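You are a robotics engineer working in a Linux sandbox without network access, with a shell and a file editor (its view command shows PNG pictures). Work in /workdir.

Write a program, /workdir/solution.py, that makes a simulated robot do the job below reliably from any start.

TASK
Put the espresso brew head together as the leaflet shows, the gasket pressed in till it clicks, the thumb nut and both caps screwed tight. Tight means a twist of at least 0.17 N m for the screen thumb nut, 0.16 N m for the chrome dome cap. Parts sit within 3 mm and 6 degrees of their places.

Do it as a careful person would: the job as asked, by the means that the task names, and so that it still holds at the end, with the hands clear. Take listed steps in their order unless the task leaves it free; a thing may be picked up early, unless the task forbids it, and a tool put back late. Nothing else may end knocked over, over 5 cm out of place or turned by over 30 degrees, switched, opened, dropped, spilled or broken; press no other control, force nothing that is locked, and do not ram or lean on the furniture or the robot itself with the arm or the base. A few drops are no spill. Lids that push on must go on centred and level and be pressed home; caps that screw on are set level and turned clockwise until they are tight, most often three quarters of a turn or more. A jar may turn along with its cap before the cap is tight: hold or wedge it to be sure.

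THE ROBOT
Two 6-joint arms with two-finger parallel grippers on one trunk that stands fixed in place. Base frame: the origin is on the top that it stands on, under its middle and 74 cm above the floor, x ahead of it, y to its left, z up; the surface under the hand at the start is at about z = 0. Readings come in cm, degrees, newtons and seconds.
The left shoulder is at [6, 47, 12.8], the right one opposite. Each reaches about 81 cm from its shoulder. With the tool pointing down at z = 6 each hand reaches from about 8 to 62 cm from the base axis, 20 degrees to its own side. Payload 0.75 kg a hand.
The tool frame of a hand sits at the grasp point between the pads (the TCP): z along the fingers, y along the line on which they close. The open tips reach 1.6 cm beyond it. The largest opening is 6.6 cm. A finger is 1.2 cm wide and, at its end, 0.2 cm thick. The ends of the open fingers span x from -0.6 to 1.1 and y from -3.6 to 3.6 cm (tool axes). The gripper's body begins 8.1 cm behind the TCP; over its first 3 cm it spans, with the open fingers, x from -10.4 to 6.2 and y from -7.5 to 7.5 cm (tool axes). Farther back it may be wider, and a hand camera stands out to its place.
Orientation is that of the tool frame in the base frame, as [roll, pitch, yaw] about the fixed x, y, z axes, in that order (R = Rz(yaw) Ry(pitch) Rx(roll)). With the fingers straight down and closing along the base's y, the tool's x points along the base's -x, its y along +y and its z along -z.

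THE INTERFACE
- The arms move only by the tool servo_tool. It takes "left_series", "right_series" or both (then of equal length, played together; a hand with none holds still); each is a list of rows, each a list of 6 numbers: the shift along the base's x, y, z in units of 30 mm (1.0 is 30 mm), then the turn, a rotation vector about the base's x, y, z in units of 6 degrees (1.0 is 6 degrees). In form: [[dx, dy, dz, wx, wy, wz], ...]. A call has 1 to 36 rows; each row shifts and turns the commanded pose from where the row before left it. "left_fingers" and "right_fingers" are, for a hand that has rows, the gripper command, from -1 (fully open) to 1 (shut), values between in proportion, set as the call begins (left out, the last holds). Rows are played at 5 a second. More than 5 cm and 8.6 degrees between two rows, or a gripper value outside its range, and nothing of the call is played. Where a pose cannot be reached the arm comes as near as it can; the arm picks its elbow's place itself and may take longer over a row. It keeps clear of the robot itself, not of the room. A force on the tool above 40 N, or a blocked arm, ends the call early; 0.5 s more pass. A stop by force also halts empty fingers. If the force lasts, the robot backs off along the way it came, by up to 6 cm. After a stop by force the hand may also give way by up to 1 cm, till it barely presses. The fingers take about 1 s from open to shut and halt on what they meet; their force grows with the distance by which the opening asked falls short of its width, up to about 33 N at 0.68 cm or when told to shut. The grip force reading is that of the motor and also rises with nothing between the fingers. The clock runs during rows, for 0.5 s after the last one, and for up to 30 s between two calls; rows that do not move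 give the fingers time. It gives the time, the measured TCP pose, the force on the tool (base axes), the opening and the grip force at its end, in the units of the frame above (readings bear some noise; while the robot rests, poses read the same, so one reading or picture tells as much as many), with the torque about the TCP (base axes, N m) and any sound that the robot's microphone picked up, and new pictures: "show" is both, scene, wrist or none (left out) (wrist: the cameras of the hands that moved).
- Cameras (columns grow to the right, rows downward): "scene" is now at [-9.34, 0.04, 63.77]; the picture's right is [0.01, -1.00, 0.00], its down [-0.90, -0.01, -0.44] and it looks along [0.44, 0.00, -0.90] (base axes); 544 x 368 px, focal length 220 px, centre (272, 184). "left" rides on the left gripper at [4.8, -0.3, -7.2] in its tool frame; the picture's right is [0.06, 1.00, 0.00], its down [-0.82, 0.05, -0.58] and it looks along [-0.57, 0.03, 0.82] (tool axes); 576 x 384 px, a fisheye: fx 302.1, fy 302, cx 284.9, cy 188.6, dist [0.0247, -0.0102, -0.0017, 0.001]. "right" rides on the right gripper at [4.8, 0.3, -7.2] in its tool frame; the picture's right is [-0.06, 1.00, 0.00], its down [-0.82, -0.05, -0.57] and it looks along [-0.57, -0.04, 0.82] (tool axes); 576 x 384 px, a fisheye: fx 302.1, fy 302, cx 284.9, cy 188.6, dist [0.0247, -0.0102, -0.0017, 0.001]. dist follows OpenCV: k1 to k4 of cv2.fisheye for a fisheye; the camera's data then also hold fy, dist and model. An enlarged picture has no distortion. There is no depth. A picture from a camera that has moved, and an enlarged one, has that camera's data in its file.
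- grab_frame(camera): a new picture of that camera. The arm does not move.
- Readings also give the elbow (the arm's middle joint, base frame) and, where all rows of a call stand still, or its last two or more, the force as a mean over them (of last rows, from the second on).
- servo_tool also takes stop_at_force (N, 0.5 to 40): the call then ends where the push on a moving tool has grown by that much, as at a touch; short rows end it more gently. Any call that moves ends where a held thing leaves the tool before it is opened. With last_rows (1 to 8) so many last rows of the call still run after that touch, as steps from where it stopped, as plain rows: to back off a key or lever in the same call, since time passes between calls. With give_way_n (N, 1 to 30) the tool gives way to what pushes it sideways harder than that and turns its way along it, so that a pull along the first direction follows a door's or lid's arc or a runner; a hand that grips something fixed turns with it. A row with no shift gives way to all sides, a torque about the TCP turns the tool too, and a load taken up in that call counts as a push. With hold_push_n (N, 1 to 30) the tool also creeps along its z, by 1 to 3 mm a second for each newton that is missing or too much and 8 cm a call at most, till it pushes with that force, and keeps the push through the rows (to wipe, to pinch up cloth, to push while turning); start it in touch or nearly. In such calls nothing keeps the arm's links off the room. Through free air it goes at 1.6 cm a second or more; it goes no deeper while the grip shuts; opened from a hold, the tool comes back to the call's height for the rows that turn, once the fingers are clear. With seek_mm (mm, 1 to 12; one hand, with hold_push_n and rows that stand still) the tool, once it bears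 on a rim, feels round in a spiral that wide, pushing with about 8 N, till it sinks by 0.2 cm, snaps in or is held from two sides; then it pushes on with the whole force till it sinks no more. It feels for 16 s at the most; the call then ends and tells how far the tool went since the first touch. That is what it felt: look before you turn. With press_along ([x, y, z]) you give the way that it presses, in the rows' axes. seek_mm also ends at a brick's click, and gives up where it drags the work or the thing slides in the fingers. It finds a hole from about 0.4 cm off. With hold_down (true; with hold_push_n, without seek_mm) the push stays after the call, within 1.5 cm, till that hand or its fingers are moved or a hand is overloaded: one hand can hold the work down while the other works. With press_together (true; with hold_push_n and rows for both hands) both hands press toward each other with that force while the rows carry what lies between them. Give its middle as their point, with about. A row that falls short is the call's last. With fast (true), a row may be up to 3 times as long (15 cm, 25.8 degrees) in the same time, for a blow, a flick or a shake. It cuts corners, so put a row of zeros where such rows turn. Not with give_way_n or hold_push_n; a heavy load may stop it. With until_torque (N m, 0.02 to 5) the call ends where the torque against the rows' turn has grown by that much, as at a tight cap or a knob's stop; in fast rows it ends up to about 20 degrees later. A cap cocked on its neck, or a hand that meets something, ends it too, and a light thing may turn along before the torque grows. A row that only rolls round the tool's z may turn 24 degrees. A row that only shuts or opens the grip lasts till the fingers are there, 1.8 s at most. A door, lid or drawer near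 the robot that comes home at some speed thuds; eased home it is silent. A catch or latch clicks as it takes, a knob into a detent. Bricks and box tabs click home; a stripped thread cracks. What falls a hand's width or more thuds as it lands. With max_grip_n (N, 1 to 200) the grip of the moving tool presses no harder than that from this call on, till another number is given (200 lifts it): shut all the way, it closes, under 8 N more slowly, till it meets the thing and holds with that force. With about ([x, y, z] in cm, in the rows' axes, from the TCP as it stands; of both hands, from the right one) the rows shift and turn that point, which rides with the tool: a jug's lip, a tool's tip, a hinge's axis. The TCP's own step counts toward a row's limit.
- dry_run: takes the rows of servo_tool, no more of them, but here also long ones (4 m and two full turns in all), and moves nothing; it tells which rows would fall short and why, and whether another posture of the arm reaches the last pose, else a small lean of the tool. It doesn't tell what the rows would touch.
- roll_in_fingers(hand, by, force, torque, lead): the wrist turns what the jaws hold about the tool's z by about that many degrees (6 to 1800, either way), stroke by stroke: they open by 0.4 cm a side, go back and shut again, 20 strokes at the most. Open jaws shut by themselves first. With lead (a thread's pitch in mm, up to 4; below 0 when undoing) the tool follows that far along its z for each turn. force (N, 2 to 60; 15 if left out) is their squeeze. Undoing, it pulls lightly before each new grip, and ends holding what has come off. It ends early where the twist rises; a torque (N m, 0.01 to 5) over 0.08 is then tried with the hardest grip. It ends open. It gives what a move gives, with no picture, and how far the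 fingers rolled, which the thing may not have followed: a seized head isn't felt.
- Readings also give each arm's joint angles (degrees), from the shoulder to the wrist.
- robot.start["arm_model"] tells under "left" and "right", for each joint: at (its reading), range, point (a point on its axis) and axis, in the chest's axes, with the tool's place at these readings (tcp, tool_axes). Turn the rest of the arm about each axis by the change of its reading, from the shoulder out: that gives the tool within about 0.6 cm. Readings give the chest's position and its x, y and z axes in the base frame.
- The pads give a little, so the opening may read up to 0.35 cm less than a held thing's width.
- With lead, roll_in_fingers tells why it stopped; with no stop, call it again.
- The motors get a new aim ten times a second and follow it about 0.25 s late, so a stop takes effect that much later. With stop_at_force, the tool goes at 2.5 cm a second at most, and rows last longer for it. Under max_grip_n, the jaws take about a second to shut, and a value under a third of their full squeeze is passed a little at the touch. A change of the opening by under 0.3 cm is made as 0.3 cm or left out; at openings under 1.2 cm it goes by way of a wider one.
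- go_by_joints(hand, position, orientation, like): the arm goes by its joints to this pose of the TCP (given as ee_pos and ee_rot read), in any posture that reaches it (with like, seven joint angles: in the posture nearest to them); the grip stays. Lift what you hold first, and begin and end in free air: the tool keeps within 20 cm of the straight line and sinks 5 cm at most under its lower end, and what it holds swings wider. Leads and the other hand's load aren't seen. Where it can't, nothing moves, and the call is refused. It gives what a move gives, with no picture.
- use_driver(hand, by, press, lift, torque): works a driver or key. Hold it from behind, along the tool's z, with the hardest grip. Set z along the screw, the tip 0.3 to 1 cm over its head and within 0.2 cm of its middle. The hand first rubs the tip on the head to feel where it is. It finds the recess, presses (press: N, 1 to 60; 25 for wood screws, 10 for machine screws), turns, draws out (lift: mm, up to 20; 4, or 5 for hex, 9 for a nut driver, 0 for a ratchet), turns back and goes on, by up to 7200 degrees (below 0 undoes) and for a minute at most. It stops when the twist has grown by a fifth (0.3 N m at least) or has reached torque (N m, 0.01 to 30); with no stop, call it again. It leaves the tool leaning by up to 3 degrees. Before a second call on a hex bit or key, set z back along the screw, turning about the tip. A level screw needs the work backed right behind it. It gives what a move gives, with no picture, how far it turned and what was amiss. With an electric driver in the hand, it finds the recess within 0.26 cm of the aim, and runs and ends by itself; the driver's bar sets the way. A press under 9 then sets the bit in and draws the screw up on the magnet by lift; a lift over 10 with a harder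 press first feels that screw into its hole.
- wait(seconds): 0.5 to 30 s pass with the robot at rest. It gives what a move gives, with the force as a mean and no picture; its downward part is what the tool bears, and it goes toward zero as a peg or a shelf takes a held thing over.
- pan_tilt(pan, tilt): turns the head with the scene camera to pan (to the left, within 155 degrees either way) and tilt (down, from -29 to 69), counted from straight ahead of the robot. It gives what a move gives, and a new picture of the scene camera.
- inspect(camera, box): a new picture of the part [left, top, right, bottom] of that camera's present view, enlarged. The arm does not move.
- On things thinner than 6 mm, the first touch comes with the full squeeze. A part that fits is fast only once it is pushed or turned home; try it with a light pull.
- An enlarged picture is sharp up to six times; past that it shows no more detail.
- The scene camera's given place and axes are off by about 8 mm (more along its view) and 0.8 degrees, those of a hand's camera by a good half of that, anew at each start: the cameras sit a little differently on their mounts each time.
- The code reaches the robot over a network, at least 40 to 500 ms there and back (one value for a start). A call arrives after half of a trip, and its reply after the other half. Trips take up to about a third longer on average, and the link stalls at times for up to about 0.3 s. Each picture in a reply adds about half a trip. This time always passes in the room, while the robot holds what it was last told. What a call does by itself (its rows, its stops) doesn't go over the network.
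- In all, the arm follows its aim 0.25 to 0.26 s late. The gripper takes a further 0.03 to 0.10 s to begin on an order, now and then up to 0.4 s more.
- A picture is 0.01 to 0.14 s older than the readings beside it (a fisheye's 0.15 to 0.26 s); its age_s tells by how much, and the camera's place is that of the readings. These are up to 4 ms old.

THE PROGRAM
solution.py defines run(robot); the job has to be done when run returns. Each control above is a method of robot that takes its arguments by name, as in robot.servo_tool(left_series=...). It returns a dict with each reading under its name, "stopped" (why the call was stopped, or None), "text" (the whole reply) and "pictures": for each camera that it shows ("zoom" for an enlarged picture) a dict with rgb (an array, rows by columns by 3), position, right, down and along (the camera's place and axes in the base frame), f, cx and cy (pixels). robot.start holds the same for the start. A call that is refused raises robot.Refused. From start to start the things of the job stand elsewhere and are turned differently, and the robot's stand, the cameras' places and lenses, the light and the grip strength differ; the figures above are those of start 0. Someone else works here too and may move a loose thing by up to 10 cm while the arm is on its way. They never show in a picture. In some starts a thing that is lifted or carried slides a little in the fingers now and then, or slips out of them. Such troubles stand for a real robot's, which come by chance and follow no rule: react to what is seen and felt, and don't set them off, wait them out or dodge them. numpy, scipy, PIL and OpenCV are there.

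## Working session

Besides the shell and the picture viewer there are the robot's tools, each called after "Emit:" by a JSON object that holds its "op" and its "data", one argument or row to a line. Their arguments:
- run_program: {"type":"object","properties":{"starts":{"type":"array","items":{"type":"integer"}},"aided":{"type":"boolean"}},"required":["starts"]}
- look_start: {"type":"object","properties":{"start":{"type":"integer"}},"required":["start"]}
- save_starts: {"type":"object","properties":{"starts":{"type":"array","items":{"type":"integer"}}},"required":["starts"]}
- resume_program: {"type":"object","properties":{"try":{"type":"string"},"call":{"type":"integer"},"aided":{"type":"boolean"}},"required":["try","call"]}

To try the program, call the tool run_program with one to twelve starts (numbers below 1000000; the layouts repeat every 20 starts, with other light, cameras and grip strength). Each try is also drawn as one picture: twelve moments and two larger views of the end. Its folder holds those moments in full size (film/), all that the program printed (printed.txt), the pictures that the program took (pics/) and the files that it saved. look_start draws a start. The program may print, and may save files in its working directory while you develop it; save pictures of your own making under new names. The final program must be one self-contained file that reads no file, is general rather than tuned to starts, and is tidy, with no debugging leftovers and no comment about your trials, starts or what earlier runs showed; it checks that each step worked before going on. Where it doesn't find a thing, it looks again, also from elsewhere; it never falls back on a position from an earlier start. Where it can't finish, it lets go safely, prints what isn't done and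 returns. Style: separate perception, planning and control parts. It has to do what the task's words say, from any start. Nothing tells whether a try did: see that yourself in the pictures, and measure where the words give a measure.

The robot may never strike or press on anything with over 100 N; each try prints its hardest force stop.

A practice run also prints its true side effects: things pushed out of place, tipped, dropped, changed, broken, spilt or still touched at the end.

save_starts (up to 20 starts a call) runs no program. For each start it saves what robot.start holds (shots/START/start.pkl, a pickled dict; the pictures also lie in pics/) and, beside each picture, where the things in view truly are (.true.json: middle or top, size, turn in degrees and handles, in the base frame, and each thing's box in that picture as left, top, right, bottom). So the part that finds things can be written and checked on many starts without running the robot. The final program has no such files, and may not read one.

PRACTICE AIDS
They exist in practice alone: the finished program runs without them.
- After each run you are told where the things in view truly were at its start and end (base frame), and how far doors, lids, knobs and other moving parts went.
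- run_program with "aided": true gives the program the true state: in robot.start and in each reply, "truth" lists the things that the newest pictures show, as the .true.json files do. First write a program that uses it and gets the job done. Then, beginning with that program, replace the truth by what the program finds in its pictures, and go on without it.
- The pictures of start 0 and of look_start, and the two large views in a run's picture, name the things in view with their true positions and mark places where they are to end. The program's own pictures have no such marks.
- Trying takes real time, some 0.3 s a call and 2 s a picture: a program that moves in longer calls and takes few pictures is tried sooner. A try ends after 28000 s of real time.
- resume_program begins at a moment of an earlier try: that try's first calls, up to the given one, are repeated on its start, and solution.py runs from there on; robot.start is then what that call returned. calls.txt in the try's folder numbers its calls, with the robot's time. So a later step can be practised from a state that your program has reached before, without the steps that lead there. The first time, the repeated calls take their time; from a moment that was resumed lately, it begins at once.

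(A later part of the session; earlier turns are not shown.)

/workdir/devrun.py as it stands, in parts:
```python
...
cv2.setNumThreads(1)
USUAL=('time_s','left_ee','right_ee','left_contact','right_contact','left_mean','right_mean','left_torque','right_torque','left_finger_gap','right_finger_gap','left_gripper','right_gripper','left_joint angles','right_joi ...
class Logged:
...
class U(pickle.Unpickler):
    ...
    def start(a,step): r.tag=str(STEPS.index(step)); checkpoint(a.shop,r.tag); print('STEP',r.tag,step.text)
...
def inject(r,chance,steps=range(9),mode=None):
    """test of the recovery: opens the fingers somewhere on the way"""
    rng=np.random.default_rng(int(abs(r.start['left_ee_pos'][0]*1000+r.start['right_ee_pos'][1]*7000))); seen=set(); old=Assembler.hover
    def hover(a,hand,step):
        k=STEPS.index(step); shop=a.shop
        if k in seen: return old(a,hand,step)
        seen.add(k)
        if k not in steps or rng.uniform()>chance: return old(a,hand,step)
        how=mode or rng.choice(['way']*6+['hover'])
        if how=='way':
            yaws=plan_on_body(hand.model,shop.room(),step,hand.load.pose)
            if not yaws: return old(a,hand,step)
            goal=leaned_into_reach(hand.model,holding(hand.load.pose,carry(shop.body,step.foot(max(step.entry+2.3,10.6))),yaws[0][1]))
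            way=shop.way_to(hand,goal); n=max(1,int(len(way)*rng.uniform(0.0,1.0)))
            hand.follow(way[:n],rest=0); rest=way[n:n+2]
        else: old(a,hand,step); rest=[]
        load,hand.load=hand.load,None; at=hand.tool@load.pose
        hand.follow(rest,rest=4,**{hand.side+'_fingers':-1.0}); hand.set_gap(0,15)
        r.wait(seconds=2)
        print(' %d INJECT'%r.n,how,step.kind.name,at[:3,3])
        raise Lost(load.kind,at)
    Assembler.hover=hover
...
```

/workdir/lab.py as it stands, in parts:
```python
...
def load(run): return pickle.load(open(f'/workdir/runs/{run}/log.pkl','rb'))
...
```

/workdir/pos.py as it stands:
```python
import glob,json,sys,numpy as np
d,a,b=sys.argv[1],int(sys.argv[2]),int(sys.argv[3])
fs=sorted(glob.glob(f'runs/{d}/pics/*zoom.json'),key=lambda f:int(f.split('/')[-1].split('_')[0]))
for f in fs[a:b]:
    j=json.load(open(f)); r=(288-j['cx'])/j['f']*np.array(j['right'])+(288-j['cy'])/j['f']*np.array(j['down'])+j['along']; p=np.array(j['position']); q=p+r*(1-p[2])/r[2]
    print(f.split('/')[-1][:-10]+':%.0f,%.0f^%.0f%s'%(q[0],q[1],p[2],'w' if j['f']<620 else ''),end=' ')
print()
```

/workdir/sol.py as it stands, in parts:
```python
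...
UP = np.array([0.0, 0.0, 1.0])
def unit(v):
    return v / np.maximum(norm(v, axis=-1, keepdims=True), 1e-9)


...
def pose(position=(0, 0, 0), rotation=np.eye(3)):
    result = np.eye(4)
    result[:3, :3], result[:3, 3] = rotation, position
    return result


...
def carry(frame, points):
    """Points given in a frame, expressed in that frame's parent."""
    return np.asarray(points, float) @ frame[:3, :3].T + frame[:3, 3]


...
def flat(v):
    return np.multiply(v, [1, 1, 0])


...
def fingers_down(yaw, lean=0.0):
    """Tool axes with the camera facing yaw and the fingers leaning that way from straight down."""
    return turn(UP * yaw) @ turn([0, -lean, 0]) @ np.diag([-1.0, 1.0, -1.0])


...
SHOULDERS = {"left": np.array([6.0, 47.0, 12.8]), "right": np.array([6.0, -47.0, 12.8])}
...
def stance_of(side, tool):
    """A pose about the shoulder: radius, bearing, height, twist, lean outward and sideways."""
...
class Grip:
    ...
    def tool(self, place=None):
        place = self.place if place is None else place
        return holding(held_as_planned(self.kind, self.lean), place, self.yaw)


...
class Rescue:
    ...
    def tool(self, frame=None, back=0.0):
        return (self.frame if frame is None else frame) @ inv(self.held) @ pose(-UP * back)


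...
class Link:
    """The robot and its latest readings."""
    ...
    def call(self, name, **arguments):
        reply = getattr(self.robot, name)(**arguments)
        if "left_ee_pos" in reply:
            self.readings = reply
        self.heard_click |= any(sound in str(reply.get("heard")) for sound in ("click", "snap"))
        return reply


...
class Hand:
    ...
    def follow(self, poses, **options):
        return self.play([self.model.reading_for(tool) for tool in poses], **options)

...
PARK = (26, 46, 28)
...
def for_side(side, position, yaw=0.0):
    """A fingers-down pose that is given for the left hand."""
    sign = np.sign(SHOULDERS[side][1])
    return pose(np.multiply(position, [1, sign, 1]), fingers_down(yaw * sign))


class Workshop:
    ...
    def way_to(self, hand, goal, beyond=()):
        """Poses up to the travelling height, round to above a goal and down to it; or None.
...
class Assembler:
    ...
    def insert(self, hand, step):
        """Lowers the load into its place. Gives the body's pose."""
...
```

Emit:
{"op": "run_program", "data": {
  "starts": [128,129,130,131,132,133,134,135,136,137,138,139],
  "aided": false
}}

```text
start 128: the program ran to its end; ended at 1315 s after 698 calls; force stops 0; side effects: none; picture: runs/067_start128/film.png
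truly, at the start (base frame, cm): brew head body middle [36.7, -13.2, 4.1], turned 86.0 degrees; brass diffuser middle [20.0, 9.8, 0.8], turned 34.0 degrees; shower screen middle [41.8, 25.0, 0.6], turned 131.0 degrees; brass valve pin middle [27.2, -40.8, 2.0], turned -176.0 degrees; valve spring middle [19.1, -12.2, 1.2], turned -105.0 degrees; blue jet filter middle [27.7, -29.2, 2.0], turned 49.0 degrees; group gasket middle [35.0, 11.0, 0.8], turned 164.0 degrees; screen thumb nut middle [10.2, 10.7, 0.7], turned 29.0 degrees; chrome dome cap middle [21.7, -5.4, 1.7], turned -129.0 degrees; chrome dome cap middle [28.8, -46.5, 1.7], turned 1.0 degrees; leaflet middle [57.6, -15.6, 13.3], turned -85.0 degrees
truly, at the end (base frame, cm): brew head body middle [36.6, -13.2, 4.1], turned 86.0 degrees; brass diffuser middle [36.2, -18.7, 6.0], turned 151.0 degrees; shower screen middle [36.2, -18.7, 6.4], turned 146.0 degrees; valve spring middle [36.7, -11.0, 7.8], turned -169.0 degrees; blue jet filter middle [37.1, -5.3, 7.0], turned 92.0 degrees; group gasket middle [36.2, -18.7, 6.0], turned -74.0 degrees; screen thumb nut middle [36.2, -18.7, 7.7], turned -31.0 degrees; chrome dome cap middle [37.1, -5.3, 8.3], turned -173.0 degrees; chrome dome cap middle [36.7, -11.0, 8.3], turned 51.0 degrees
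The brew head is put together.

start 129: the program ran to its end; ended at 1344 s after 910 calls; force stops 0; side effects: none; picture: runs/067_start129/film.png
truly, at the start (base frame, cm): brew head body middle [33.2, 1.8, 4.1], turned 2.0 degrees; brass diffuser middle [17.2, 21.2, 0.8], turned -33.0 degrees; shower screen middle [25.2, 25.4, 0.6], turned -83.0 degrees; brass valve pin middle [28.5, -9.4, 2.0], turned 37.0 degrees; valve spring middle [42.0, -10.3, 1.2], turned 39.0 degrees; blue jet filter middle [40.9, -32.7, 2.0], turned 130.0 degrees; group gasket middle [13.6, 1.3, 0.8], turned -156.0 degrees; screen thumb nut middle [39.7, 22.5, 0.7], turned -98.0 degrees; chrome dome cap middle [30.1, -31.4, 1.7], turned -54.0 degrees; chrome dome cap middle [45.9, -20.4, 1.7], turned -36.0 degrees; leaflet middle [61.5, 5.6, 13.3], turned -95.0 degrees
truly, at the end (base frame, cm): brew head body middle [33.0, 3.2, 4.1], turned 5.0 degrees; brass diffuser middle [27.6, 2.7, 6.0], turned -27.0 degrees; shower screen middle [27.6, 2.8, 6.4], turned -81.0 degrees; brass valve pin middle [35.2, 3.5, 7.0], turned 43.0 degrees; blue jet filter middle [41.0, 3.9, 7.0], turned 166.0 degrees; group gasket middle [27.6, 2.8, 6.0], turned -140.0 degrees; screen thumb nut middle [27.6, 2.8, 7.7], turned -79.0 degrees; chrome dome cap middle [35.2, 3.4, 8.3], turned 3.0 degrees; chrome dome cap middle [41.0, 3.9, 8.3], turned -159.0 degrees; leaflet middle [61.5, 5.6, 13.3], turned -95.0 degrees
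Setback: the arm does not get there.
Setback: the arm did not get there.
Setback: the arm did not get there.
Setback: the arm did not get there.
Setback: the arm did not get there.
Setback: the arm did not get there.
Setback: the arm did not get there.
Setback: the arm did not get there.
Setback: the arm did not get there.
Setback: the arm did not get there.
Stopped at 'cap on the end port': too many attempts failed.
Not done: cap on the end port
While clearing up: the arm did not get there.
While clearing up: the arm did not get there.

start 130: the program ran to its end; ended at 1328 s after 725 calls; force stops 0; side effects: none; picture: runs/067_start130/film.png
truly, at the start (base frame, cm): brew head body middle [22.6, 2.8, 4.1], turned -103.0 degrees; brass diffuser middle [22.6, 26.2, 0.8], turned -162.0 degrees; shower screen middle [15.1, 24.4, 0.6], turned -108.0 degrees; brass valve pin middle [28.7, -34.2, 2.0], turned 132.0 degrees; valve spring middle [27.6, -24.9, 1.2], turned -178.0 degrees; blue jet filter middle [32.8, -15.2, 2.0], turned 18.0 degrees; group gasket middle [41.6, 39.8, 0.8], turned -68.0 degrees; screen thumb nut middle [45.3, -2.4, 0.7], turned 58.0 degrees; chrome dome cap middle [42.7, -36.9, 1.7], turned 42.0 degrees; chrome dome cap middle [5.6, -21.8, 1.7], turned 85.0 degrees; leaflet middle [60.9, 9.5, 13.3], turned -86.0 degrees
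truly, at the end (base frame, cm): brew head body middle [22.5, 3.0, 4.1], turned -102.0 degrees; brass diffuser middle [23.7, 8.4, 6.0], turned -173.0 degrees; shower screen middle [23.6, 8.4, 6.4], turned -75.0 degrees; brass valve pin middle [22.0, 0.9, 7.0], turned 174.0 degrees; valve spring middle [22.0, 0.9, 7.8], turned -92.0 degrees; blue jet filter middle [20.8, -4.8, 7.0], turned 39.0 degrees; group gasket middle [23.7, 8.4, 6.0], turned 53.0 degrees; screen thumb nut middle [23.7, 8.4, 7.7], turned 53.0 degrees; chrome dome cap middle [22.0, 0.9, 8.3], turned 101.0 degrees; chrome dome cap middle [20.8, -4.8, 8.3], turned 124.0 degrees
Setback: the group gasket has gone astray.
The brew head is put together.

start 131: the program ran to its end; ended at 1259 s after 671 calls; force stops 0; side effects: none; picture: runs/067_start131/film.png
truly, at the start (base frame, cm): brew head body middle [27.8, -0.7, 4.1], turned -2.0 degrees; brass diffuser middle [5.8, 21.6, 0.8], turned 27.0 degrees; shower screen middle [33.6, 32.6, 0.6], turned 30.0 degrees; brass valve pin middle [3.8, -14.7, 2.0], turned 13.0 degrees; valve spring middle [33.5, -44.2, 1.2], turned 122.0 degrees; blue jet filter middle [37.4, -13.9, 2.0], turned 141.0 degrees; group gasket middle [27.3, 12.7, 0.8], turned -135.0 degrees; screen thumb nut middle [11.5, 4.5, 0.7], turned 24.0 degrees; chrome dome cap middle [13.4, -21.5, 1.7], turned 108.0 degrees; chrome dome cap middle [32.9, -29.3, 1.7], turned -153.0 degrees; leaflet middle [57.5, -5.9, 13.3], turned -93.0 degrees
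truly, at the end (base frame, cm): brew head body middle [27.5, 0.0, 4.1], turned -7.0 degrees; shower screen middle [22.0, 0.6, 6.4], turned -94.0 degrees; blue jet filter middle [35.4, -1.0, 7.0], turned 151.0 degrees; group gasket middle [22.1, 0.7, 6.0], turned -167.0 degrees; screen thumb nut middle [22.1, 0.7, 7.7], turned 15.0 degrees; chrome dome cap middle [35.4, -1.1, 8.3], turned 93.0 degrees; chrome dome cap middle [29.7, -0.3, 8.3], turned -121.0 degrees
Setback: the brass diffuser is not where it was seen.
Setback: it would not go in.
The brew head is put together.

start 132: the program ran to its end; ended at 1495 s after 737 calls; force stops 0; side effects: none; picture: runs/067_start132/film.png
truly, at the start (base frame, cm): brew head body middle [22.2, 2.1, 4.1], turned 47.0 degrees; brass diffuser middle [30.8, 22.1, 0.8], turned 86.0 degrees; shower screen middle [34.0, 32.1, 0.6], turned 54.0 degrees; brass valve pin middle [41.3, -7.7, 2.0], turned -166.0 degrees; valve spring middle [11.7, -32.2, 1.2], turned 6.0 degrees; blue jet filter middle [15.6, -15.0, 2.0], turned 109.0 degrees; group gasket middle [7.8, 25.6, 0.8], turned -73.0 degrees; screen thumb nut middle [42.3, 3.1, 0.7], turned 24.0 degrees; chrome dome cap middle [32.8, -31.5, 1.7], turned -135.0 degrees; chrome dome cap middle [38.3, -17.3, 1.7], turned 66.0 degrees; leaflet middle [58.2, -4.6, 13.3], turned -81.0 degrees
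truly, at the end (base frame, cm): brew head body middle [22.2, 2.2, 4.1], turned 46.0 degrees; brass diffuser middle [18.4, -1.7, 6.0], turned 69.0 degrees; shower screen middle [18.4, -1.8, 6.4], turned 5.0 degrees; brass valve pin middle [23.7, 3.8, 7.0], turned 128.0 degrees; blue jet filter middle [27.7, 8.1, 7.0], turned 86.0 degrees; group gasket middle [18.4, -1.8, 6.0], turned -65.0 degrees; screen thumb nut middle [18.4, -1.8, 7.7], turned 75.0 degrees; chrome dome cap middle [23.7, 3.8, 8.3], turned -136.0 degrees; chrome dome cap middle [27.7, 8.0, 8.3], turned 123.0 degrees
Setback: the dome cap has gone astray.
The brew head is put together.

start 133: the program ran to its end; ended at 7 s after 11 calls; force stops 0; side effects: none; picture: runs/067_start133/film.png
truly, at the start (base frame, cm): brew head body middle [27.2, -17.6, 4.1], turned -174.0 degrees; brass diffuser middle [22.0, 5.7, 0.8], turned 26.0 degrees; shower screen middle [35.0, -5.1, 0.6], turned 19.0 degrees; brass valve pin middle [27.1, -44.0, 2.0], turned 141.0 degrees; valve spring middle [1.1, -27.6, 1.2], turned 56.0 degrees; blue jet filter middle [30.7, -29.9, 2.0], turned -179.0 degrees; group gasket middle [25.7, 21.0, 0.8], turned -123.0 degrees; screen thumb nut middle [6.2, 23.5, 0.7], turned 28.0 degrees; chrome dome cap middle [18.8, -0.6, 1.7], turned -20.0 degrees; chrome dome cap middle [25.0, -34.2, 1.7], turned -65.0 degrees; leaflet middle [54.3, -14.4, 13.3], turned -95.0 degrees
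truly, at the end (base frame, cm): brew head body middle [27.2, -17.6, 4.1], turned -174.0 degrees; brass diffuser middle [22.0, 5.7, 0.8], turned 26.0 degrees; shower screen middle [35.0, -5.1, 0.6], turned 19.0 degrees; brass valve pin middle [27.1, -44.0, 2.0], turned 141.0 degrees; valve spring middle [1.1, -27.6, 1.2], turned 56.0 degrees; blue jet filter middle [30.7, -29.9, 2.0], turned -179.0 degrees; group gasket middle [25.7, 21.0, 0.8], turned -123.0 degrees; screen thumb nut middle [6.2, 23.5, 0.7], turned 28.0 degrees; chrome dome cap middle [18.8, -0.6, 1.7], turned -20.0 degrees; chrome dome cap middle [25.0, -34.2, 1.7], turned -65.0 degrees; leaflet middle [54.3, -14.4, 13.3], turned -95.0 degrees
Stopped at 'diffuser on the stud': the arm did not get there.
Not done: diffuser on the stud; screen on the stud; gasket round the screen; thumb nut on the stud; pin into the middle port; spring over the pin; filter into the end port; cap on the middle port; cap on the end port

start 134: the program ran to its end; ended at 1132 s after 639 calls; force stops 0; side effects: none; picture: runs/067_start134/film.png
truly, at the start (base frame, cm): brew head body middle [28.5, -1.5, 4.1], turned -19.0 degrees; brass diffuser middle [20.3, 17.5, 0.8], turned -2.0 degrees; shower screen middle [26.5, 25.4, 0.6], turned -129.0 degrees; brass valve pin middle [27.9, -40.2, 2.0], turned -171.0 degrees; valve spring middle [15.8, -21.3, 1.2], turned 52.0 degrees; blue jet filter middle [32.3, -17.8, 2.0], turned 111.0 degrees; group gasket middle [35.7, 17.1, 0.8], turned -110.0 degrees; screen thumb nut middle [31.0, 35.6, 0.7], turned 44.0 degrees; chrome dome cap middle [37.9, -32.0, 1.7], turned 7.0 degrees; chrome dome cap middle [9.3, -15.9, 1.7], turned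 62.0 degrees; leaflet middle [58.8, -13.0, 13.3], turned -84.0 degrees
truly, at the end (base frame, cm): brew head body middle [28.4, -1.3, 4.1], turned -21.0 degrees; brass diffuser middle [23.3, 0.7, 6.0], turned -10.0 degrees; shower screen middle [23.2, 0.6, 6.4], turned -154.0 degrees; valve spring middle [30.5, -2.0, 7.8], turned 45.0 degrees; blue jet filter middle [35.9, -4.1, 7.0], turned 115.0 degrees; group gasket middle [23.3, 0.7, 6.0], turned -137.0 degrees; screen thumb nut middle [23.3, 0.7, 7.7], turned -17.0 degrees; chrome dome cap middle [30.5, -2.0, 8.3], turned 45.0 degrees; chrome dome cap middle [35.9, -4.1, 8.3], turned 125.0 degrees
Setback: the brass diffuser is not where it was seen.
The brew head is put together.

start 135: the program ran to its end; ended at 1954 s after 1061 calls; force stops 0; side effects: none; picture: runs/067_start135/film.png
truly, at the start (base frame, cm): brew head body middle [21.9, -4.3, 4.1], turned -125.0 degrees; brass diffuser middle [43.9, -0.3, 0.8], turned -84.0 degrees; shower screen middle [31.0, 31.5, 0.6], turned 75.0 degrees; brass valve pin middle [30.8, -37.2, 2.0], turned -66.0 degrees; valve spring middle [47.2, -9.8, 1.2], turned 58.0 degrees; blue jet filter middle [37.2, -25.9, 2.0], turned 45.0 degrees; group gasket middle [44.3, 15.6, 0.8], turned 147.0 degrees; screen thumb nut middle [24.8, 21.5, 0.7], turned 96.0 degrees; chrome dome cap middle [48.0, -28.7, 1.7], turned -147.0 degrees; chrome dome cap middle [38.4, -34.8, 1.7], turned -9.0 degrees; leaflet middle [63.1, -2.5, 13.3], turned -82.0 degrees
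truly, at the end (base frame, cm): brew head body middle [21.8, -4.1, 4.1], turned -124.0 degrees; shower screen middle [24.8, 0.5, 6.4], turned 37.0 degrees; brass valve pin middle [20.5, -5.9, 7.0], turned -7.0 degrees; blue jet filter middle [17.3, -10.7, 7.0], turned 84.0 degrees; group gasket middle [24.8, 0.5, 6.0], turned 43.0 degrees; screen thumb nut middle [24.8, 0.5, 7.7], turned 96.0 degrees; chrome dome cap middle [52.6, -21.0, 1.6], turned 149.0 degrees; chrome dome cap middle [20.5, -5.9, 8.3], turned 10.0 degrees
Setback: the arm does not get there.
Setback: the dome cap has gone astray.
Setback: the dome cap has gone astray.
Setback: the dome cap has gone astray.
Setback: the dome cap is not where it was seen.
Setback: the dome cap is not where it was seen.
Setback: the dome cap has gone astray.
Stopped at 'cap on the end port': the dome cap could not be found.
Not done: cap on the end port

start 136: the program ran to its end; ended at 1524 s after 829 calls; force stops 0; side effects: none; picture: runs/067_start136/film.png
truly, at the start (base frame, cm): brew head body middle [32.4, -5.3, 4.1], turned 75.0 degrees; brass diffuser middle [19.1, 1.8, 0.8], turned -168.0 degrees; shower screen middle [25.4, 13.1, 0.6], turned 45.0 degrees; brass valve pin middle [21.0, -35.1, 2.0], turned 129.0 degrees; valve spring middle [11.4, -23.1, 1.2], turned 157.0 degrees; blue jet filter middle [42.6, -21.3, 2.0], turned 150.0 degrees; group gasket middle [25.7, 28.5, 0.8], turned -144.0 degrees; screen thumb nut middle [14.7, 15.4, 0.7], turned 31.0 degrees; chrome dome cap middle [26.8, -29.6, 1.7], turned 168.0 degrees; chrome dome cap middle [32.6, -37.3, 1.7], turned -24.0 degrees; leaflet middle [56.3, -8.6, 13.3], turned -90.0 degrees
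truly, at the end (base frame, cm): brew head body middle [32.3, -5.2, 4.1], turned 76.0 degrees; brass diffuser middle [31.0, -10.5, 6.0], turned 172.0 degrees; shower screen middle [31.0, -10.5, 6.4], turned 86.0 degrees; brass valve pin middle [32.8, -3.1, 7.0], turned -166.0 degrees; valve spring middle [32.8, -3.0, 7.8], turned 134.0 degrees; group gasket middle [31.0, -10.5, 6.0], turned 164.0 degrees; screen thumb nut middle [31.0, -10.5, 7.7], turned 22.0 degrees; chrome dome cap middle [32.8, -3.0, 8.3], turned -167.0 degrees; chrome dome cap middle [34.2, 2.6, 8.3], turned 18.0 degrees
Setback: the dome cap is not where it was seen.
The brew head is put together.

start 137: the program ran to its end; ended at 1271 s after 625 calls; force stops 0; side effects: none; picture: runs/067_start137/film.png
truly, at the start (base frame, cm): brew head body middle [25.6, 3.2, 4.1], turned -29.0 degrees; brass diffuser middle [7.0, 17.6, 0.8], turned -66.0 degrees; shower screen middle [29.0, 20.6, 0.6], turned 105.0 degrees; brass valve pin middle [26.4, -15.6, 2.0], turned 80.0 degrees; valve spring middle [31.8, -22.8, 1.2], turned -41.0 degrees; blue jet filter middle [19.1, -44.9, 2.0], turned -31.0 degrees; group gasket middle [46.4, 32.9, 0.8], turned -62.0 degrees; screen thumb nut middle [9.5, 27.4, 0.7], turned 6.0 degrees; chrome dome cap middle [43.1, -27.4, 1.7], turned -158.0 degrees; chrome dome cap middle [36.2, -18.0, 1.7], turned -14.0 degrees; leaflet middle [56.9, 2.2, 13.3], turned -102.0 degrees
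truly, at the end (base frame, cm): brew head body middle [25.5, 3.1, 4.1], turned -29.0 degrees; brass diffuser middle [20.7, 5.8, 6.0], turned -49.0 degrees; shower screen middle [20.7, 5.8, 6.4], turned 83.0 degrees; brass valve pin middle [27.4, 2.0, 7.0], turned 90.0 degrees; valve spring middle [27.4, 2.0, 7.8], turned -27.0 degrees; group gasket middle [20.7, 5.8, 6.0], turned -114.0 degrees; screen thumb nut middle [20.7, 5.8, 7.7], turned -3.0 degrees; chrome dome cap middle [27.4, 2.0, 8.3], turned 175.0 degrees; chrome dome cap middle [32.5, -0.8, 8.3], turned 125.0 degrees
Setback: the valve spring is not where it was seen.
The brew head is put together.

start 138: the program ran to its end; ended at 1559 s after 911 calls; force stops 0; side effects: none; picture: runs/067_start138/film.png
truly, at the start (base frame, cm): brew head body middle [36.2, 7.8, 4.1], turned 118.0 degrees; brass diffuser middle [9.8, 29.4, 0.8], turned -13.0 degrees; shower screen middle [17.9, 36.6, 0.6], turned 64.0 degrees; brass valve pin middle [45.3, -19.6, 2.0], turned 152.0 degrees; valve spring middle [20.4, -34.3, 1.2], turned -55.0 degrees; blue jet filter middle [43.5, -14.8, 2.0], turned -159.0 degrees; group gasket middle [20.5, 26.6, 0.8], turned -109.0 degrees; screen thumb nut middle [41.0, 31.1, 0.7], turned -8.0 degrees; chrome dome cap middle [37.6, -20.3, 1.7], turned 168.0 degrees; chrome dome cap middle [14.4, -17.4, 1.7], turned -142.0 degrees; leaflet middle [67.6, 7.4, 13.3], turned -90.0 degrees
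truly, at the end (base frame, cm): brew head body middle [35.8, 7.9, 4.1], turned 116.0 degrees; shower screen middle [38.2, 2.9, 6.4], turned 47.0 degrees; brass valve pin middle [34.9, 9.8, 7.0], turned -147.0 degrees; blue jet filter middle [32.3, 15.1, 7.0], turned -92.0 degrees; group gasket middle [38.2, 2.9, 6.0], turned -95.0 degrees; screen thumb nut middle [38.2, 2.9, 7.7], turned -144.0 degrees; chrome dome cap middle [34.8, 9.8, 8.3], turned -122.0 degrees; chrome dome cap middle [32.3, 15.1, 8.3], turned -64.0 degrees
Setback: it would not go in.
Setback: the valve spring is not where it was seen.
Setback: the valve spring is not where it was seen.
The brew head is put together.

start 139: the program ran to its end; ended at 1294 s after 669 calls; force stops 0; side effects: none; picture: runs/067_start139/film.png
truly, at the start (base frame, cm): brew head body middle [28.3, 3.0, 4.1], turned 109.0 degrees; brass diffuser middle [31.4, 25.2, 0.8], turned 50.0 degrees; shower screen middle [40.8, 36.8, 0.6], turned -113.0 degrees; brass valve pin middle [40.7, -22.8, 2.0], turned -177.0 degrees; valve spring middle [10.5, -12.7, 1.2], turned 30.0 degrees; blue jet filter middle [54.9, -10.2, 2.0], turned 174.0 degrees; group gasket middle [47.6, 15.1, 0.8], turned -87.0 degrees; screen thumb nut middle [25.8, 35.8, 0.7], turned 152.0 degrees; chrome dome cap middle [47.4, -37.2, 1.7], turned -95.0 degrees; chrome dome cap middle [40.5, -38.3, 1.7], turned 50.0 degrees; leaflet middle [70.7, 8.6, 13.3], turned -93.0 degrees
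truly, at the end (base frame, cm): brew head body middle [28.1, 3.0, 4.1], turned 108.0 degrees; brass diffuser middle [29.8, -2.2, 6.0], turned 42.0 degrees; shower screen middle [29.8, -2.2, 6.4], turned -162.0 degrees; brass valve pin middle [27.4, 5.1, 7.0], turned -145.0 degrees; group gasket middle [29.8, -2.2, 6.0], turned -87.0 degrees; screen thumb nut middle [29.8, -2.2, 7.7], turned 145.0 degrees; chrome dome cap middle [25.6, 10.6, 8.3], turned -26.0 degrees; chrome dome cap middle [27.4, 5.1, 8.3], turned 104.0 degrees
The brew head is put together.
```

```bash
cd /workdir && cat runs/067_start133/calls.txt; echo; ls runs/067_start133/pics; cat src/f_arm.py; tail -75 runs/067_start129/calls.txt | awk '{printf "%s:%s:%s  ",$1,$2,substr($4,1,5)}' | fold -w 200
```

```text
1 0.9 s servo_tool
2 1.2 s dry_run
3 1.4 s dry_run
4 1.7 s dry_run
5 1.9 s dry_run
6 2.1 s dry_run
7 2.3 s dry_run
8 2.5 s dry_run
9 2.7 s dry_run
10 5.5 s go_by_joints
11 6.8 s servo_tool

000_left.json
000_left.png
000_right.json
000_right.png
000_scene.json
000_scene.png


# ======================================================================================
# The arm model: reach, and the difference between the readings and where the hand truly is
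# ======================================================================================

SHOULDERS = {"left": np.array([6.0, 47.0, 12.8]), "right": np.array([6.0, -47.0, 12.8])}
UPPER_ARM, FOREARM, HAND = 30.58, 30.0, 20.0


def skeleton(side, tool):
    """A point on each of the six joint axes, and the axes, for a pose of the tool."""
    shoulder, wrist = SHOULDERS[side], tool[:3, 3] - HAND * tool[:3, 2]
    span = norm(wrist - shoulder)
    across = unit(np.cross(UP, wrist - shoulder))
    cosine = (UPPER_ARM ** 2 + span ** 2 - FOREARM ** 2) / (2 * UPPER_ARM * span)
    rise = np.degrees(np.arccos(np.clip(cosine, -1, 1)))
    elbow = shoulder + UPPER_ARM * turn(-rise * across) @ unit(wrist - shoulder)
    forearm = unit(wrist - elbow)
    axes = [UP, across, across, forearm, unit(np.cross(forearm, tool[:3, 2])), tool[:3, 2]]
    return np.array([shoulder, shoulder, elbow, wrist, wrist, wrist]), np.array(axes)


class ArmModel:
    """Offsets of the six joints, their sag under the arm's weight, and the camera's mount."""

    SPREAD = np.r_[[4.0] * 6, [0.8] * 4, [0.5] * 3]     # offsets, sags, the mount's turn

    def __init__(self, side, mount):
        self.side = side
        self.given_mount = mount
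        self.tips_seen = inv(mount)[:3] @ [0, 0, TIP_Z, 1]
        self.errors = np.zeros(len(self.SPREAD))

    def mount(self, errors=None):
        """The camera in the tool's axes: turned as calibrated, placed as it sees the tips."""
        errors = self.errors if errors is None else errors
        rotation = turn(errors[10:]) @ self.given_mount[:3, :3]
        return pose(UP * TIP_Z - rotation @ self.tips_seen, rotation)

    def true_pose(self, reading, errors=None):
        errors = self.errors if errors is None else errors
        points, axes = skeleton(self.side, reading)
        masses = np.array([points[3], points[3], reading[:3, 3], reading[:3, 3]])
        levers = (np.cross(masses - points[1:5], -UP) * axes[1:5]).sum(1) / [50, 30, 20, 20]
        angles = errors[:6] + np.r_[0, errors[6:10] * levers, 0]
        result = reading
        for point, axis, angle in zip(points[::-1], axes[::-1], angles[::-1]):
            result = pivot(point, axis * angle) @ result
        return result

    def reading_for(self, true):
        reading = true
        for _ in range(6):
            reading = stepped(reading, step_between(self.true_pose(reading), true))
        return reading

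    def camera(self, reading, errors=None):
        return self.true_pose(reading, errors) @ self.mount(errors)


@dataclass
class Sighting:
    """The body as one hand's camera saw it."""
    model: ArmModel
    reading: np.ndarray
    fit: Fit


def calibrate(models, sightings, body):
    """Fits the arms' errors to all sightings of the body. Gives the body's pose."""
    count = len(ArmModel.SPREAD)
    floor = np.diag(np.square([0.04, 0.04, 0.04, 0.1, 0.1, 0.1]))
    weights = [np.linalg.cholesky(inv(inv(s.fit.information + 1e-3 * np.eye(6)) + floor)).T
               for s in sightings]

    def unpack(values):
        errors = dict(zip(models, values[3:].reshape(-1, count)))
        return pose((*values[:2], 0), turn(UP * values[2])), errors

    def misses(values):
        frame, errors = unpack(values)
        result = [errors[model] / ArmModel.SPREAD for model in models]
        for sighting, weight in zip(sightings, weights):
            camera = sighting.model.camera(sighting.reading, errors[sighting.model])
            off = weight @ step_between(np.eye(4), inv(sighting.fit.frame) @ inv(camera) @ frame)
            result.append(off / (1 + off @ off / 30) ** 0.25)
        return np.concatenate(result)

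    first = np.r_[body[:2, 3], heading(body[:3, 0]), np.ravel([model.errors for model in models])]
    body, errors = unpack(least_squares(misses, first, max_nfev=12, ftol=1e-3).x)
    for model in models:
        model.errors = errors[model]
    return body
836:1310.7:dry_r  837:1311.1:dry_r  838:1311.6:dry_r  839:1312.1:dry_r  840:1312.4:dry_r  841:1312.8:dry_r  842:1313.2:dry_r  843:1313.9:dry_r  844:1314.3:dry_r  845:1314.8:dry_r  846:1315.3:dry_r  84
7:1315.8:dry_r  848:1316.2:dry_r  849:1316.7:dry_r  850:1317.1:dry_r  851:1317.7:dry_r  852:1318.0:dry_r  853:1318.4:dry_r  854:1318.9:dry_r  855:1319.6:dry_r  856:1319.9:dry_r  857:1320.3:dry_r  858:
1320.8:dry_r  859:1321.3:dry_r  860:1321.6:dry_r  861:1322.1:dry_r  862:1322.6:dry_r  863:1323.0:dry_r  864:1323.4:dry_r  865:1323.8:dry_r  866:1324.5:dry_r  867:1325.2:dry_r  868:1325.5:dry_r  869:13
25.9:dry_r  870:1326.3:dry_r  871:1326.8:dry_r  872:1327.1:dry_r  873:1327.5:dry_r  874:1328.0:dry_r  875:1328.8:dry_r  876:1329.1:dry_r  877:1329.5:dry_r  878:1329.8:dry_r  879:1330.2:dry_r  880:1330
.6:dry_r  881:1331.0:dry_r  882:1331.5:dry_r  883:1332.2:dry_r  884:1332.5:dry_r  885:1333.0:dry_r  886:1333.5:dry_r  887:1334.2:dry_r  888:1334.6:dry_r  889:1335.0:dry_r  890:1335.4:dry_r  891:1336.0
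:dry_r  892:1336.3:dry_r  893:1336.6:dry_r  894:1337.0:dry_r  895:1337.6:dry_r  896:1338.0:dry_r  897:1338.5:dry_r  898:1338.9:dry_r  899:1339.4:dry_r  900:1339.8:dry_r  901:1340.2:dry_r  902:1340.7:d
ry_r  903:1341.3:dry_r  904:1341.6:dry_r  905:1342.0:dry_r  906:1342.4:dry_r  907:1342.9:dry_r  908:1343.2:dry_r  909:1343.6:dry_r  910:1343.9:dry_r  
```

View /workdir/runs/067_start133/film.png

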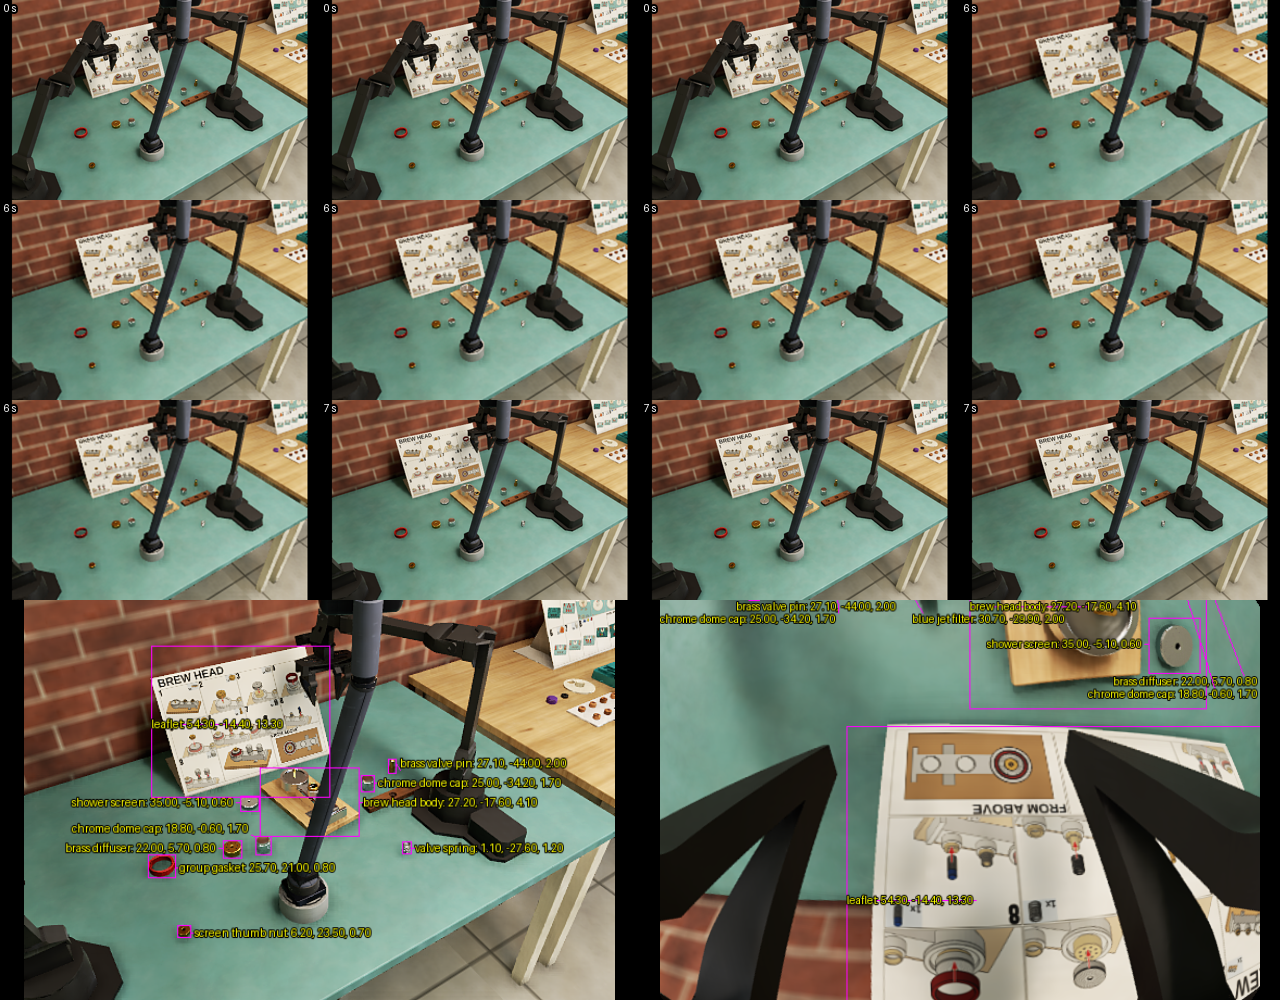

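View /workdir/runs/067_start129/film.png

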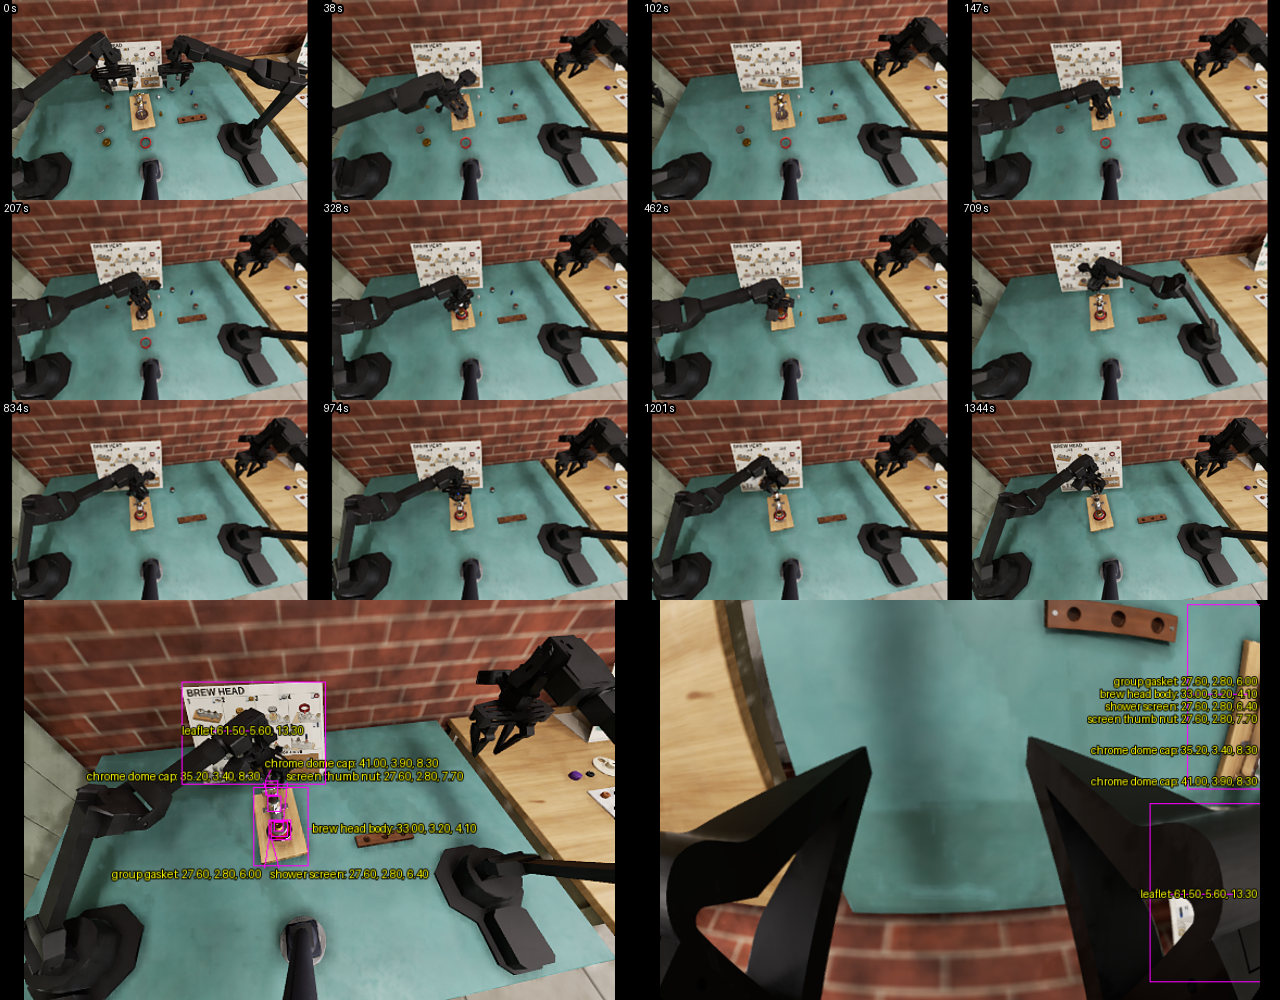

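```bash
cd /workdir && awk '$1>735 && $1<815{printf "%s:%s:%s  ",$1,$2,substr($4,1,5)}' runs/067_start129/calls.txt | fold -w 200; echo; python3 pos.py 067_start129 -22 999 | fold -w 200; cat > solution.py <<'EOF'
import sys; sys.path.insert(0,'/workdir')
from sol import *
np.set_printoptions(precision=1,suppress=True)
def run(robot):
    s=robot.start
    for k in ('left_ee_pos','left_ee_rot','left_joint angles','right_ee_pos','right_ee_rot','right_joint angles'): print(k,s[k])
    print(s['text'][-900:])
    old=Link.call
    def call(self,name,**k):
        r=old(self,name,**k)
        if name=='dry_run': print('DRY',r['text'][:420].replace('\n',' '))
        elif name!='inspect': print(name,r['left_ee_pos'],r['left_ee_rot'],r['left_joint angles'],r['right_ee_pos'],[l for l in r['text'].split('\n') if 'reach' in l or 'stopped' in l])
        return r
    Link.call=call
    shop=Workshop(robot)
    hand=shop.hands[0]
    x, y, _ = hand.tool[:3, 3]
    hand.follow([pose((min(x, 33), y, 31), fingers_down(0))], rest=0)
    shop.at_work=hand
    print(shop.way_to(hand,for_side('left',PARK)) is None)
EOF
```

```text
736:1260.8:dry_r  737:1261.2:dry_r  738:1261.8:dry_r  739:1262.3:dry_r  740:1262.6:dry_r  741:1263.1:dry_r  742:1263.5:dry_r  743:1264.3:dry_r  744:1264.8:dry_r  745:1265.3:dry_r  746:1265.7:dry_r  74
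7:1266.5:dry_r  748:1266.8:dry_r  749:1267.3:dry_r  750:1267.8:dry_r  751:1268.4:dry_r  752:1268.8:dry_r  753:1269.3:dry_r  754:1269.7:dry_r  755:1270.5:dry_r  756:1270.9:dry_r  757:1271.2:dry_r  758:
1271.8:dry_r  759:1272.2:dry_r  760:1272.6:dry_r  761:1273.1:dry_r  762:1273.4:dry_r  763:1274.2:dry_r  764:1274.6:dry_r  765:1275.1:dry_r  766:1275.6:dry_r  767:1276.4:dry_r  768:1276.8:dry_r  769:12
77.3:dry_r  770:1277.8:dry_r  771:1278.3:dry_r  772:1278.7:dry_r  773:1279.1:dry_r  774:1279.7:dry_r  775:1280.5:dry_r  776:1280.9:dry_r  777:1281.3:dry_r  778:1281.8:dry_r  779:1282.3:dry_r  780:1282
.6:dry_r  781:1283.1:dry_r  782:1283.6:dry_r  783:1284.5:dry_r  784:1284.9:dry_r  785:1285.4:dry_r  786:1285.9:dry_r  787:1286.7:dry_r  788:1287.1:dry_r  789:1287.5:dry_r  790:1288.0:dry_r  791:1288.5
:dry_r  792:1288.9:dry_r  793:1289.3:dry_r  794:1289.8:dry_r  795:1290.6:dry_r  796:1291.0:dry_r  797:1291.4:dry_r  798:1291.8:dry_r  799:1292.3:dry_r  800:1292.7:dry_r  801:1293.2:dry_r  802:1293.5:d
ry_r  803:1294.2:dry_r  804:1294.6:dry_r  805:1295.1:dry_r  806:1295.7:dry_r  807:1296.5:dry_r  808:1297.0:dry_r  809:1297.4:dry_r  810:1297.9:dry_r  811:1298.5:dry_r  812:1298.9:dry_r  813:1299.3:dry
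_r  814:1299.8:dry_r  
594:37,6^19 605:36,6^19 619:36,3^21w 620:38,1^21 627:46,-19^15w 628:46,-21^15 631:46,-21^12 639:46,-21^10 644:16,1^13 662:15,-0^15w 663:15,-1^15 666:15,-1^12 673:15,-1^9 676:47,-4^21 677:42,1^21w 695:
47,2^17 703:45,4^20 715:42,1^21 725:45,4^20 736:43,2^20 747:44,5^20 760:39,2^20 
```

Emit:
{"op": "run_program", "data": {
  "starts": [133],
  "aided": true
}}

```text
start 133: the program ran to its end; ended at 1 s after 2 calls; force stops 0; side effects: none; picture: runs/068_start133/film.png
truly, at the start (base frame, cm): brew head body middle [27.2, -17.6, 4.1], turned -174.0 degrees; brass diffuser middle [22.0, 5.7, 0.8], turned 26.0 degrees; shower screen middle [35.0, -5.1, 0.6], turned 19.0 degrees; brass valve pin middle [27.1, -44.0, 2.0], turned 141.0 degrees; valve spring middle [1.1, -27.6, 1.2], turned 56.0 degrees; blue jet filter middle [30.7, -29.9, 2.0], turned -179.0 degrees; group gasket middle [25.7, 21.0, 0.8], turned -123.0 degrees; screen thumb nut middle [6.2, 23.5, 0.7], turned 28.0 degrees; chrome dome cap middle [18.8, -0.6, 1.7], turned -20.0 degrees; chrome dome cap middle [25.0, -34.2, 1.7], turned -65.0 degrees; leaflet middle [54.3, -14.4, 13.3], turned -95.0 degrees
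truly, at the end (base frame, cm): brew head body middle [27.2, -17.6, 4.1], turned -174.0 degrees; brass diffuser middle [22.0, 5.7, 0.8], turned 26.0 degrees; shower screen middle [35.0, -5.1, 0.6], turned 19.0 degrees; brass valve pin middle [27.1, -44.0, 2.0], turned 141.0 degrees; valve spring middle [1.1, -27.6, 1.2], turned 56.0 degrees; blue jet filter middle [30.7, -29.9, 2.0], turned -179.0 degrees; group gasket middle [25.7, 21.0, 0.8], turned -123.0 degrees; screen thumb nut middle [6.2, 23.5, 0.7], turned 28.0 degrees; chrome dome cap middle [18.8, -0.6, 1.7], turned -20.0 degrees; chrome dome cap middle [25.0, -34.2, 1.7], turned -65.0 degrees; leaflet middle [54.3, -14.4, 13.3], turned -95.0 degrees
left_ee_pos [35.09, 3.58, 22.43]
left_ee_rot [179.2, -0.6, 179.7]
left_joint angles [56.1, 44.3, 0.0, 21.5, 0.0, 115.2, 55.8]
right_ee_pos [37.2, -28.99, 22.64]
right_ee_rot [-179.6, -0.6, -179.9]
right_joint angles [30.1, 0.6, 0.0, 89.6, -0.1, 90.5, 29.9]
time_s: 0.0
left_ee_pos: [35.09, 3.58, 22.43]
left_ee_rot: [179.2, -0.6, 179.7]
left_contact_force: [1.2, -0.4, 0.7]
left_torque: [0.01, -0.04, 0.0]
left_finger_gap: 6.6
left_gripper_force: 0.1
left_joint angles: [56.1, 44.3, 0.0, 21.5, 0.0, 115.2, 55.8]
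left_elbow: [20.08, 26.0, 30.11]
right_ee_pos: [37.2, -28.99, 22.64]
right_ee_rot: [-179.6, -0.6, -179.9]
right_contact_force: [-0.2, 0.2, -0.5]
right_torque: [0.03, -0.01, -0.01]
right_finger_gap: 6.6
right_gripper_force: 0.1
right_joint angles: [30.1, 0.6, 0.0, 89.6, -0.1, 90.5, 29.9]
right_elbow: [11.4, -43.91, 42.69]
chest position: [-0.0, -0.0, 12.8]
chest axes: [[1.0, -0.0004, 0.0], [0.0004, 1.0, 0.0], [0.0, 0.0, 1.0]]
servo_tool [34.86, 3.84, 23.65] [179.5, -0.4, 179.7] [56.2, 47.3, 0.0, 13.0, 0.1, 120.4, 55.9] [37.21, -28.97, 22.64] ['left hand out of reach, approached as far as the arm can: row 1 (row 1: joint 5 at its end (1 is at the shoulder); short by 2.0 cm and 0.0 degrees)']
DRY every row is in reach
False
```

```bash
cd /workdir && grep -v dry_run runs/067_start129/calls.txt | tail -42 | awk '{printf "%s:%s:%s  ",$1,$2,substr($4,1,5)}' | fold -w 200; echo; python3 - <<'EOF'
import pickle,glob,os,re,collections
C=collections.Counter();ex={}
for d in sorted(glob.glob('/workdir/runs/06*_start*')):
    if not os.path.exists(d+'/log.pkl'): continue
    for l in pickle.load(open(d+'/log.pkl','rb')):
        if l['name']=='dry_run':
            t=l['reply']['text']; k=re.sub(r'[-\d.]+','#',t)[:150]; k=re.sub(r'(#, )+','#, ',k); C[k]+=1; ex[k]=(t,[a for a in l['reply'] if a not in('text','pictures')])
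for k,n in C.most_common(7): print(n,ex[k][0][:600].replace('\n',' | '),ex[k][1])
EOF
```

```text
673:1168.9:servo  674:1175.5:servo  675:1177.3:servo  676:1178.9:servo  677:1180.3:servo  678:1188.0:servo  679:1188.1:inspe  680:1190.3:servo  681:1191.3:servo  682:1192.3:servo  683:1193.3:servo  68
4:1194.9:servo  685:1199.6:servo  686:1201.1:servo  687:1202.5:servo  688:1210.6:servo  689:1210.7:inspe  690:1212.2:servo  691:1213.3:servo  692:1214.4:servo  693:1215.4:servo  694:1216.4:servo  695:
1218.0:servo  696:1223.6:servo  697:1225.6:servo  698:1227.1:servo  699:1228.5:servo  700:1229.7:servo  701:1235.8:servo  702:1236.1:inspe  703:1240.0:servo  704:1240.8:servo  705:1241.7:servo  706:12
42.5:servo  707:1243.3:servo  708:1244.1:servo  709:1245.1:servo  710:1245.9:servo  711:1246.8:servo  712:1247.8:servo  713:1248.6:servo  714:1249.4:servo  
1572 every row is in reach ['stopped', 'every row is in reach', 'truth']
24 right hand would fall short: row 23, 24, 25 (row 23: the arm would meet the robot's body; short by 3.6 cm and 2.0 degrees; no clear posture reaches the last pose from here; it does with the tool turned by [-12.0, -3.0, -8.0] degrees about the base axes) ['stopped', 'right hand would fall short', 'truth']
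12 right hand would fall short: row 14, 15, 16, 17, 18 (row 14: the arm would meet the robot's body; short by 3.6 cm and 0.0 degrees; no clear posture reaches the last pose from here; it does with the tool turned by [-4.0, 14.0, 5.0] degrees about the base axes) ['stopped', 'right hand would fall short', 'truth']
4 right hand would fall short: row 34 (row 34: the arm would meet the robot's body; short by 0.3 cm and 0.0 degrees; no clear posture reaches the last pose from here; it does with the tool turned by [-6.0, 28.0, -8.0] degrees about the base axes) ['stopped', 'right hand would fall short', 'truth']
```

```bash
cd /workdir && cat > solution.py <<'EOF'
import sys; sys.path.insert(0,'/workdir')
from sol import *
np.set_printoptions(precision=1,suppress=True)
def run(robot):
    s=robot.start
    print(s['text'])
    R=Rotation.from_euler('xyz',s['left_ee_rot'],degrees=True).as_matrix(); T=pose(s['left_ee_pos'],R)
    print('stance',stance_of('left',T),'span',norm(carry(T,-20*UP)-SHOULDERS['left']))
    for name,row in (('zero',[0,0,0]),('up',[0,0,1]),('back',list(-R[:,2])),('in',list(unit(flat(SHOULDERS['left']-T[:3,3]))))):
        print(name,robot.dry_run(left_series=[list(np.array(row)*.3)+[0,0,0]]*3)['text'])
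EOF
python3 - <<'EOF'
import pickle,glob
s=pickle.load(open(sorted(glob.glob('/workdir/shots/*/start.pkl'))[0],'rb'))
m=s['arm_model']['left']; print([j['range'] for j in m['joints']] if 'joints' in m else m)
EOF
```

```text
{'at': [41.7, 11.26, 0.0, 76.07, -0.02, 93.5, 41.41], 'range': [[-175.0, 175.0], [-104.0, 70.0], [0.0, 0.0], [2.0, 178.0], [-175.0, 175.0], [-105.0, 126.0], [-175.0, 175.0]], 'point': [[6.0, 47.0, -4.8], [6.0, 47.0, 0.0], [6.0, 47.0, 0.0], [14.73, 39.22, 28.26], [29.65, 25.93, 29.2], [37.11, 19.29, 29.67], [37.0, 19.39, 19.19]], 'axis': [[0.0, 0.0, -1.0], [0.6652, 0.7467, 0.0], [0.0, 0.0, 0.0], [0.6652, 0.7467, 0.0], [-0.7458, 0.6645, -0.0467], [0.6652, 0.7467, 0.0003], [0.0105, -0.0098, 0.9999]], 'slides': [False, False, False, False, False, False, False], 'tcp': [36.91, 19.48, 9.69], 'tool_axes': [[-0.9999, 0.0041, 0.0098], [0.0042, 0.9999, 0.0097], [-0.0097, 0.0098, -0.9999]]}
```

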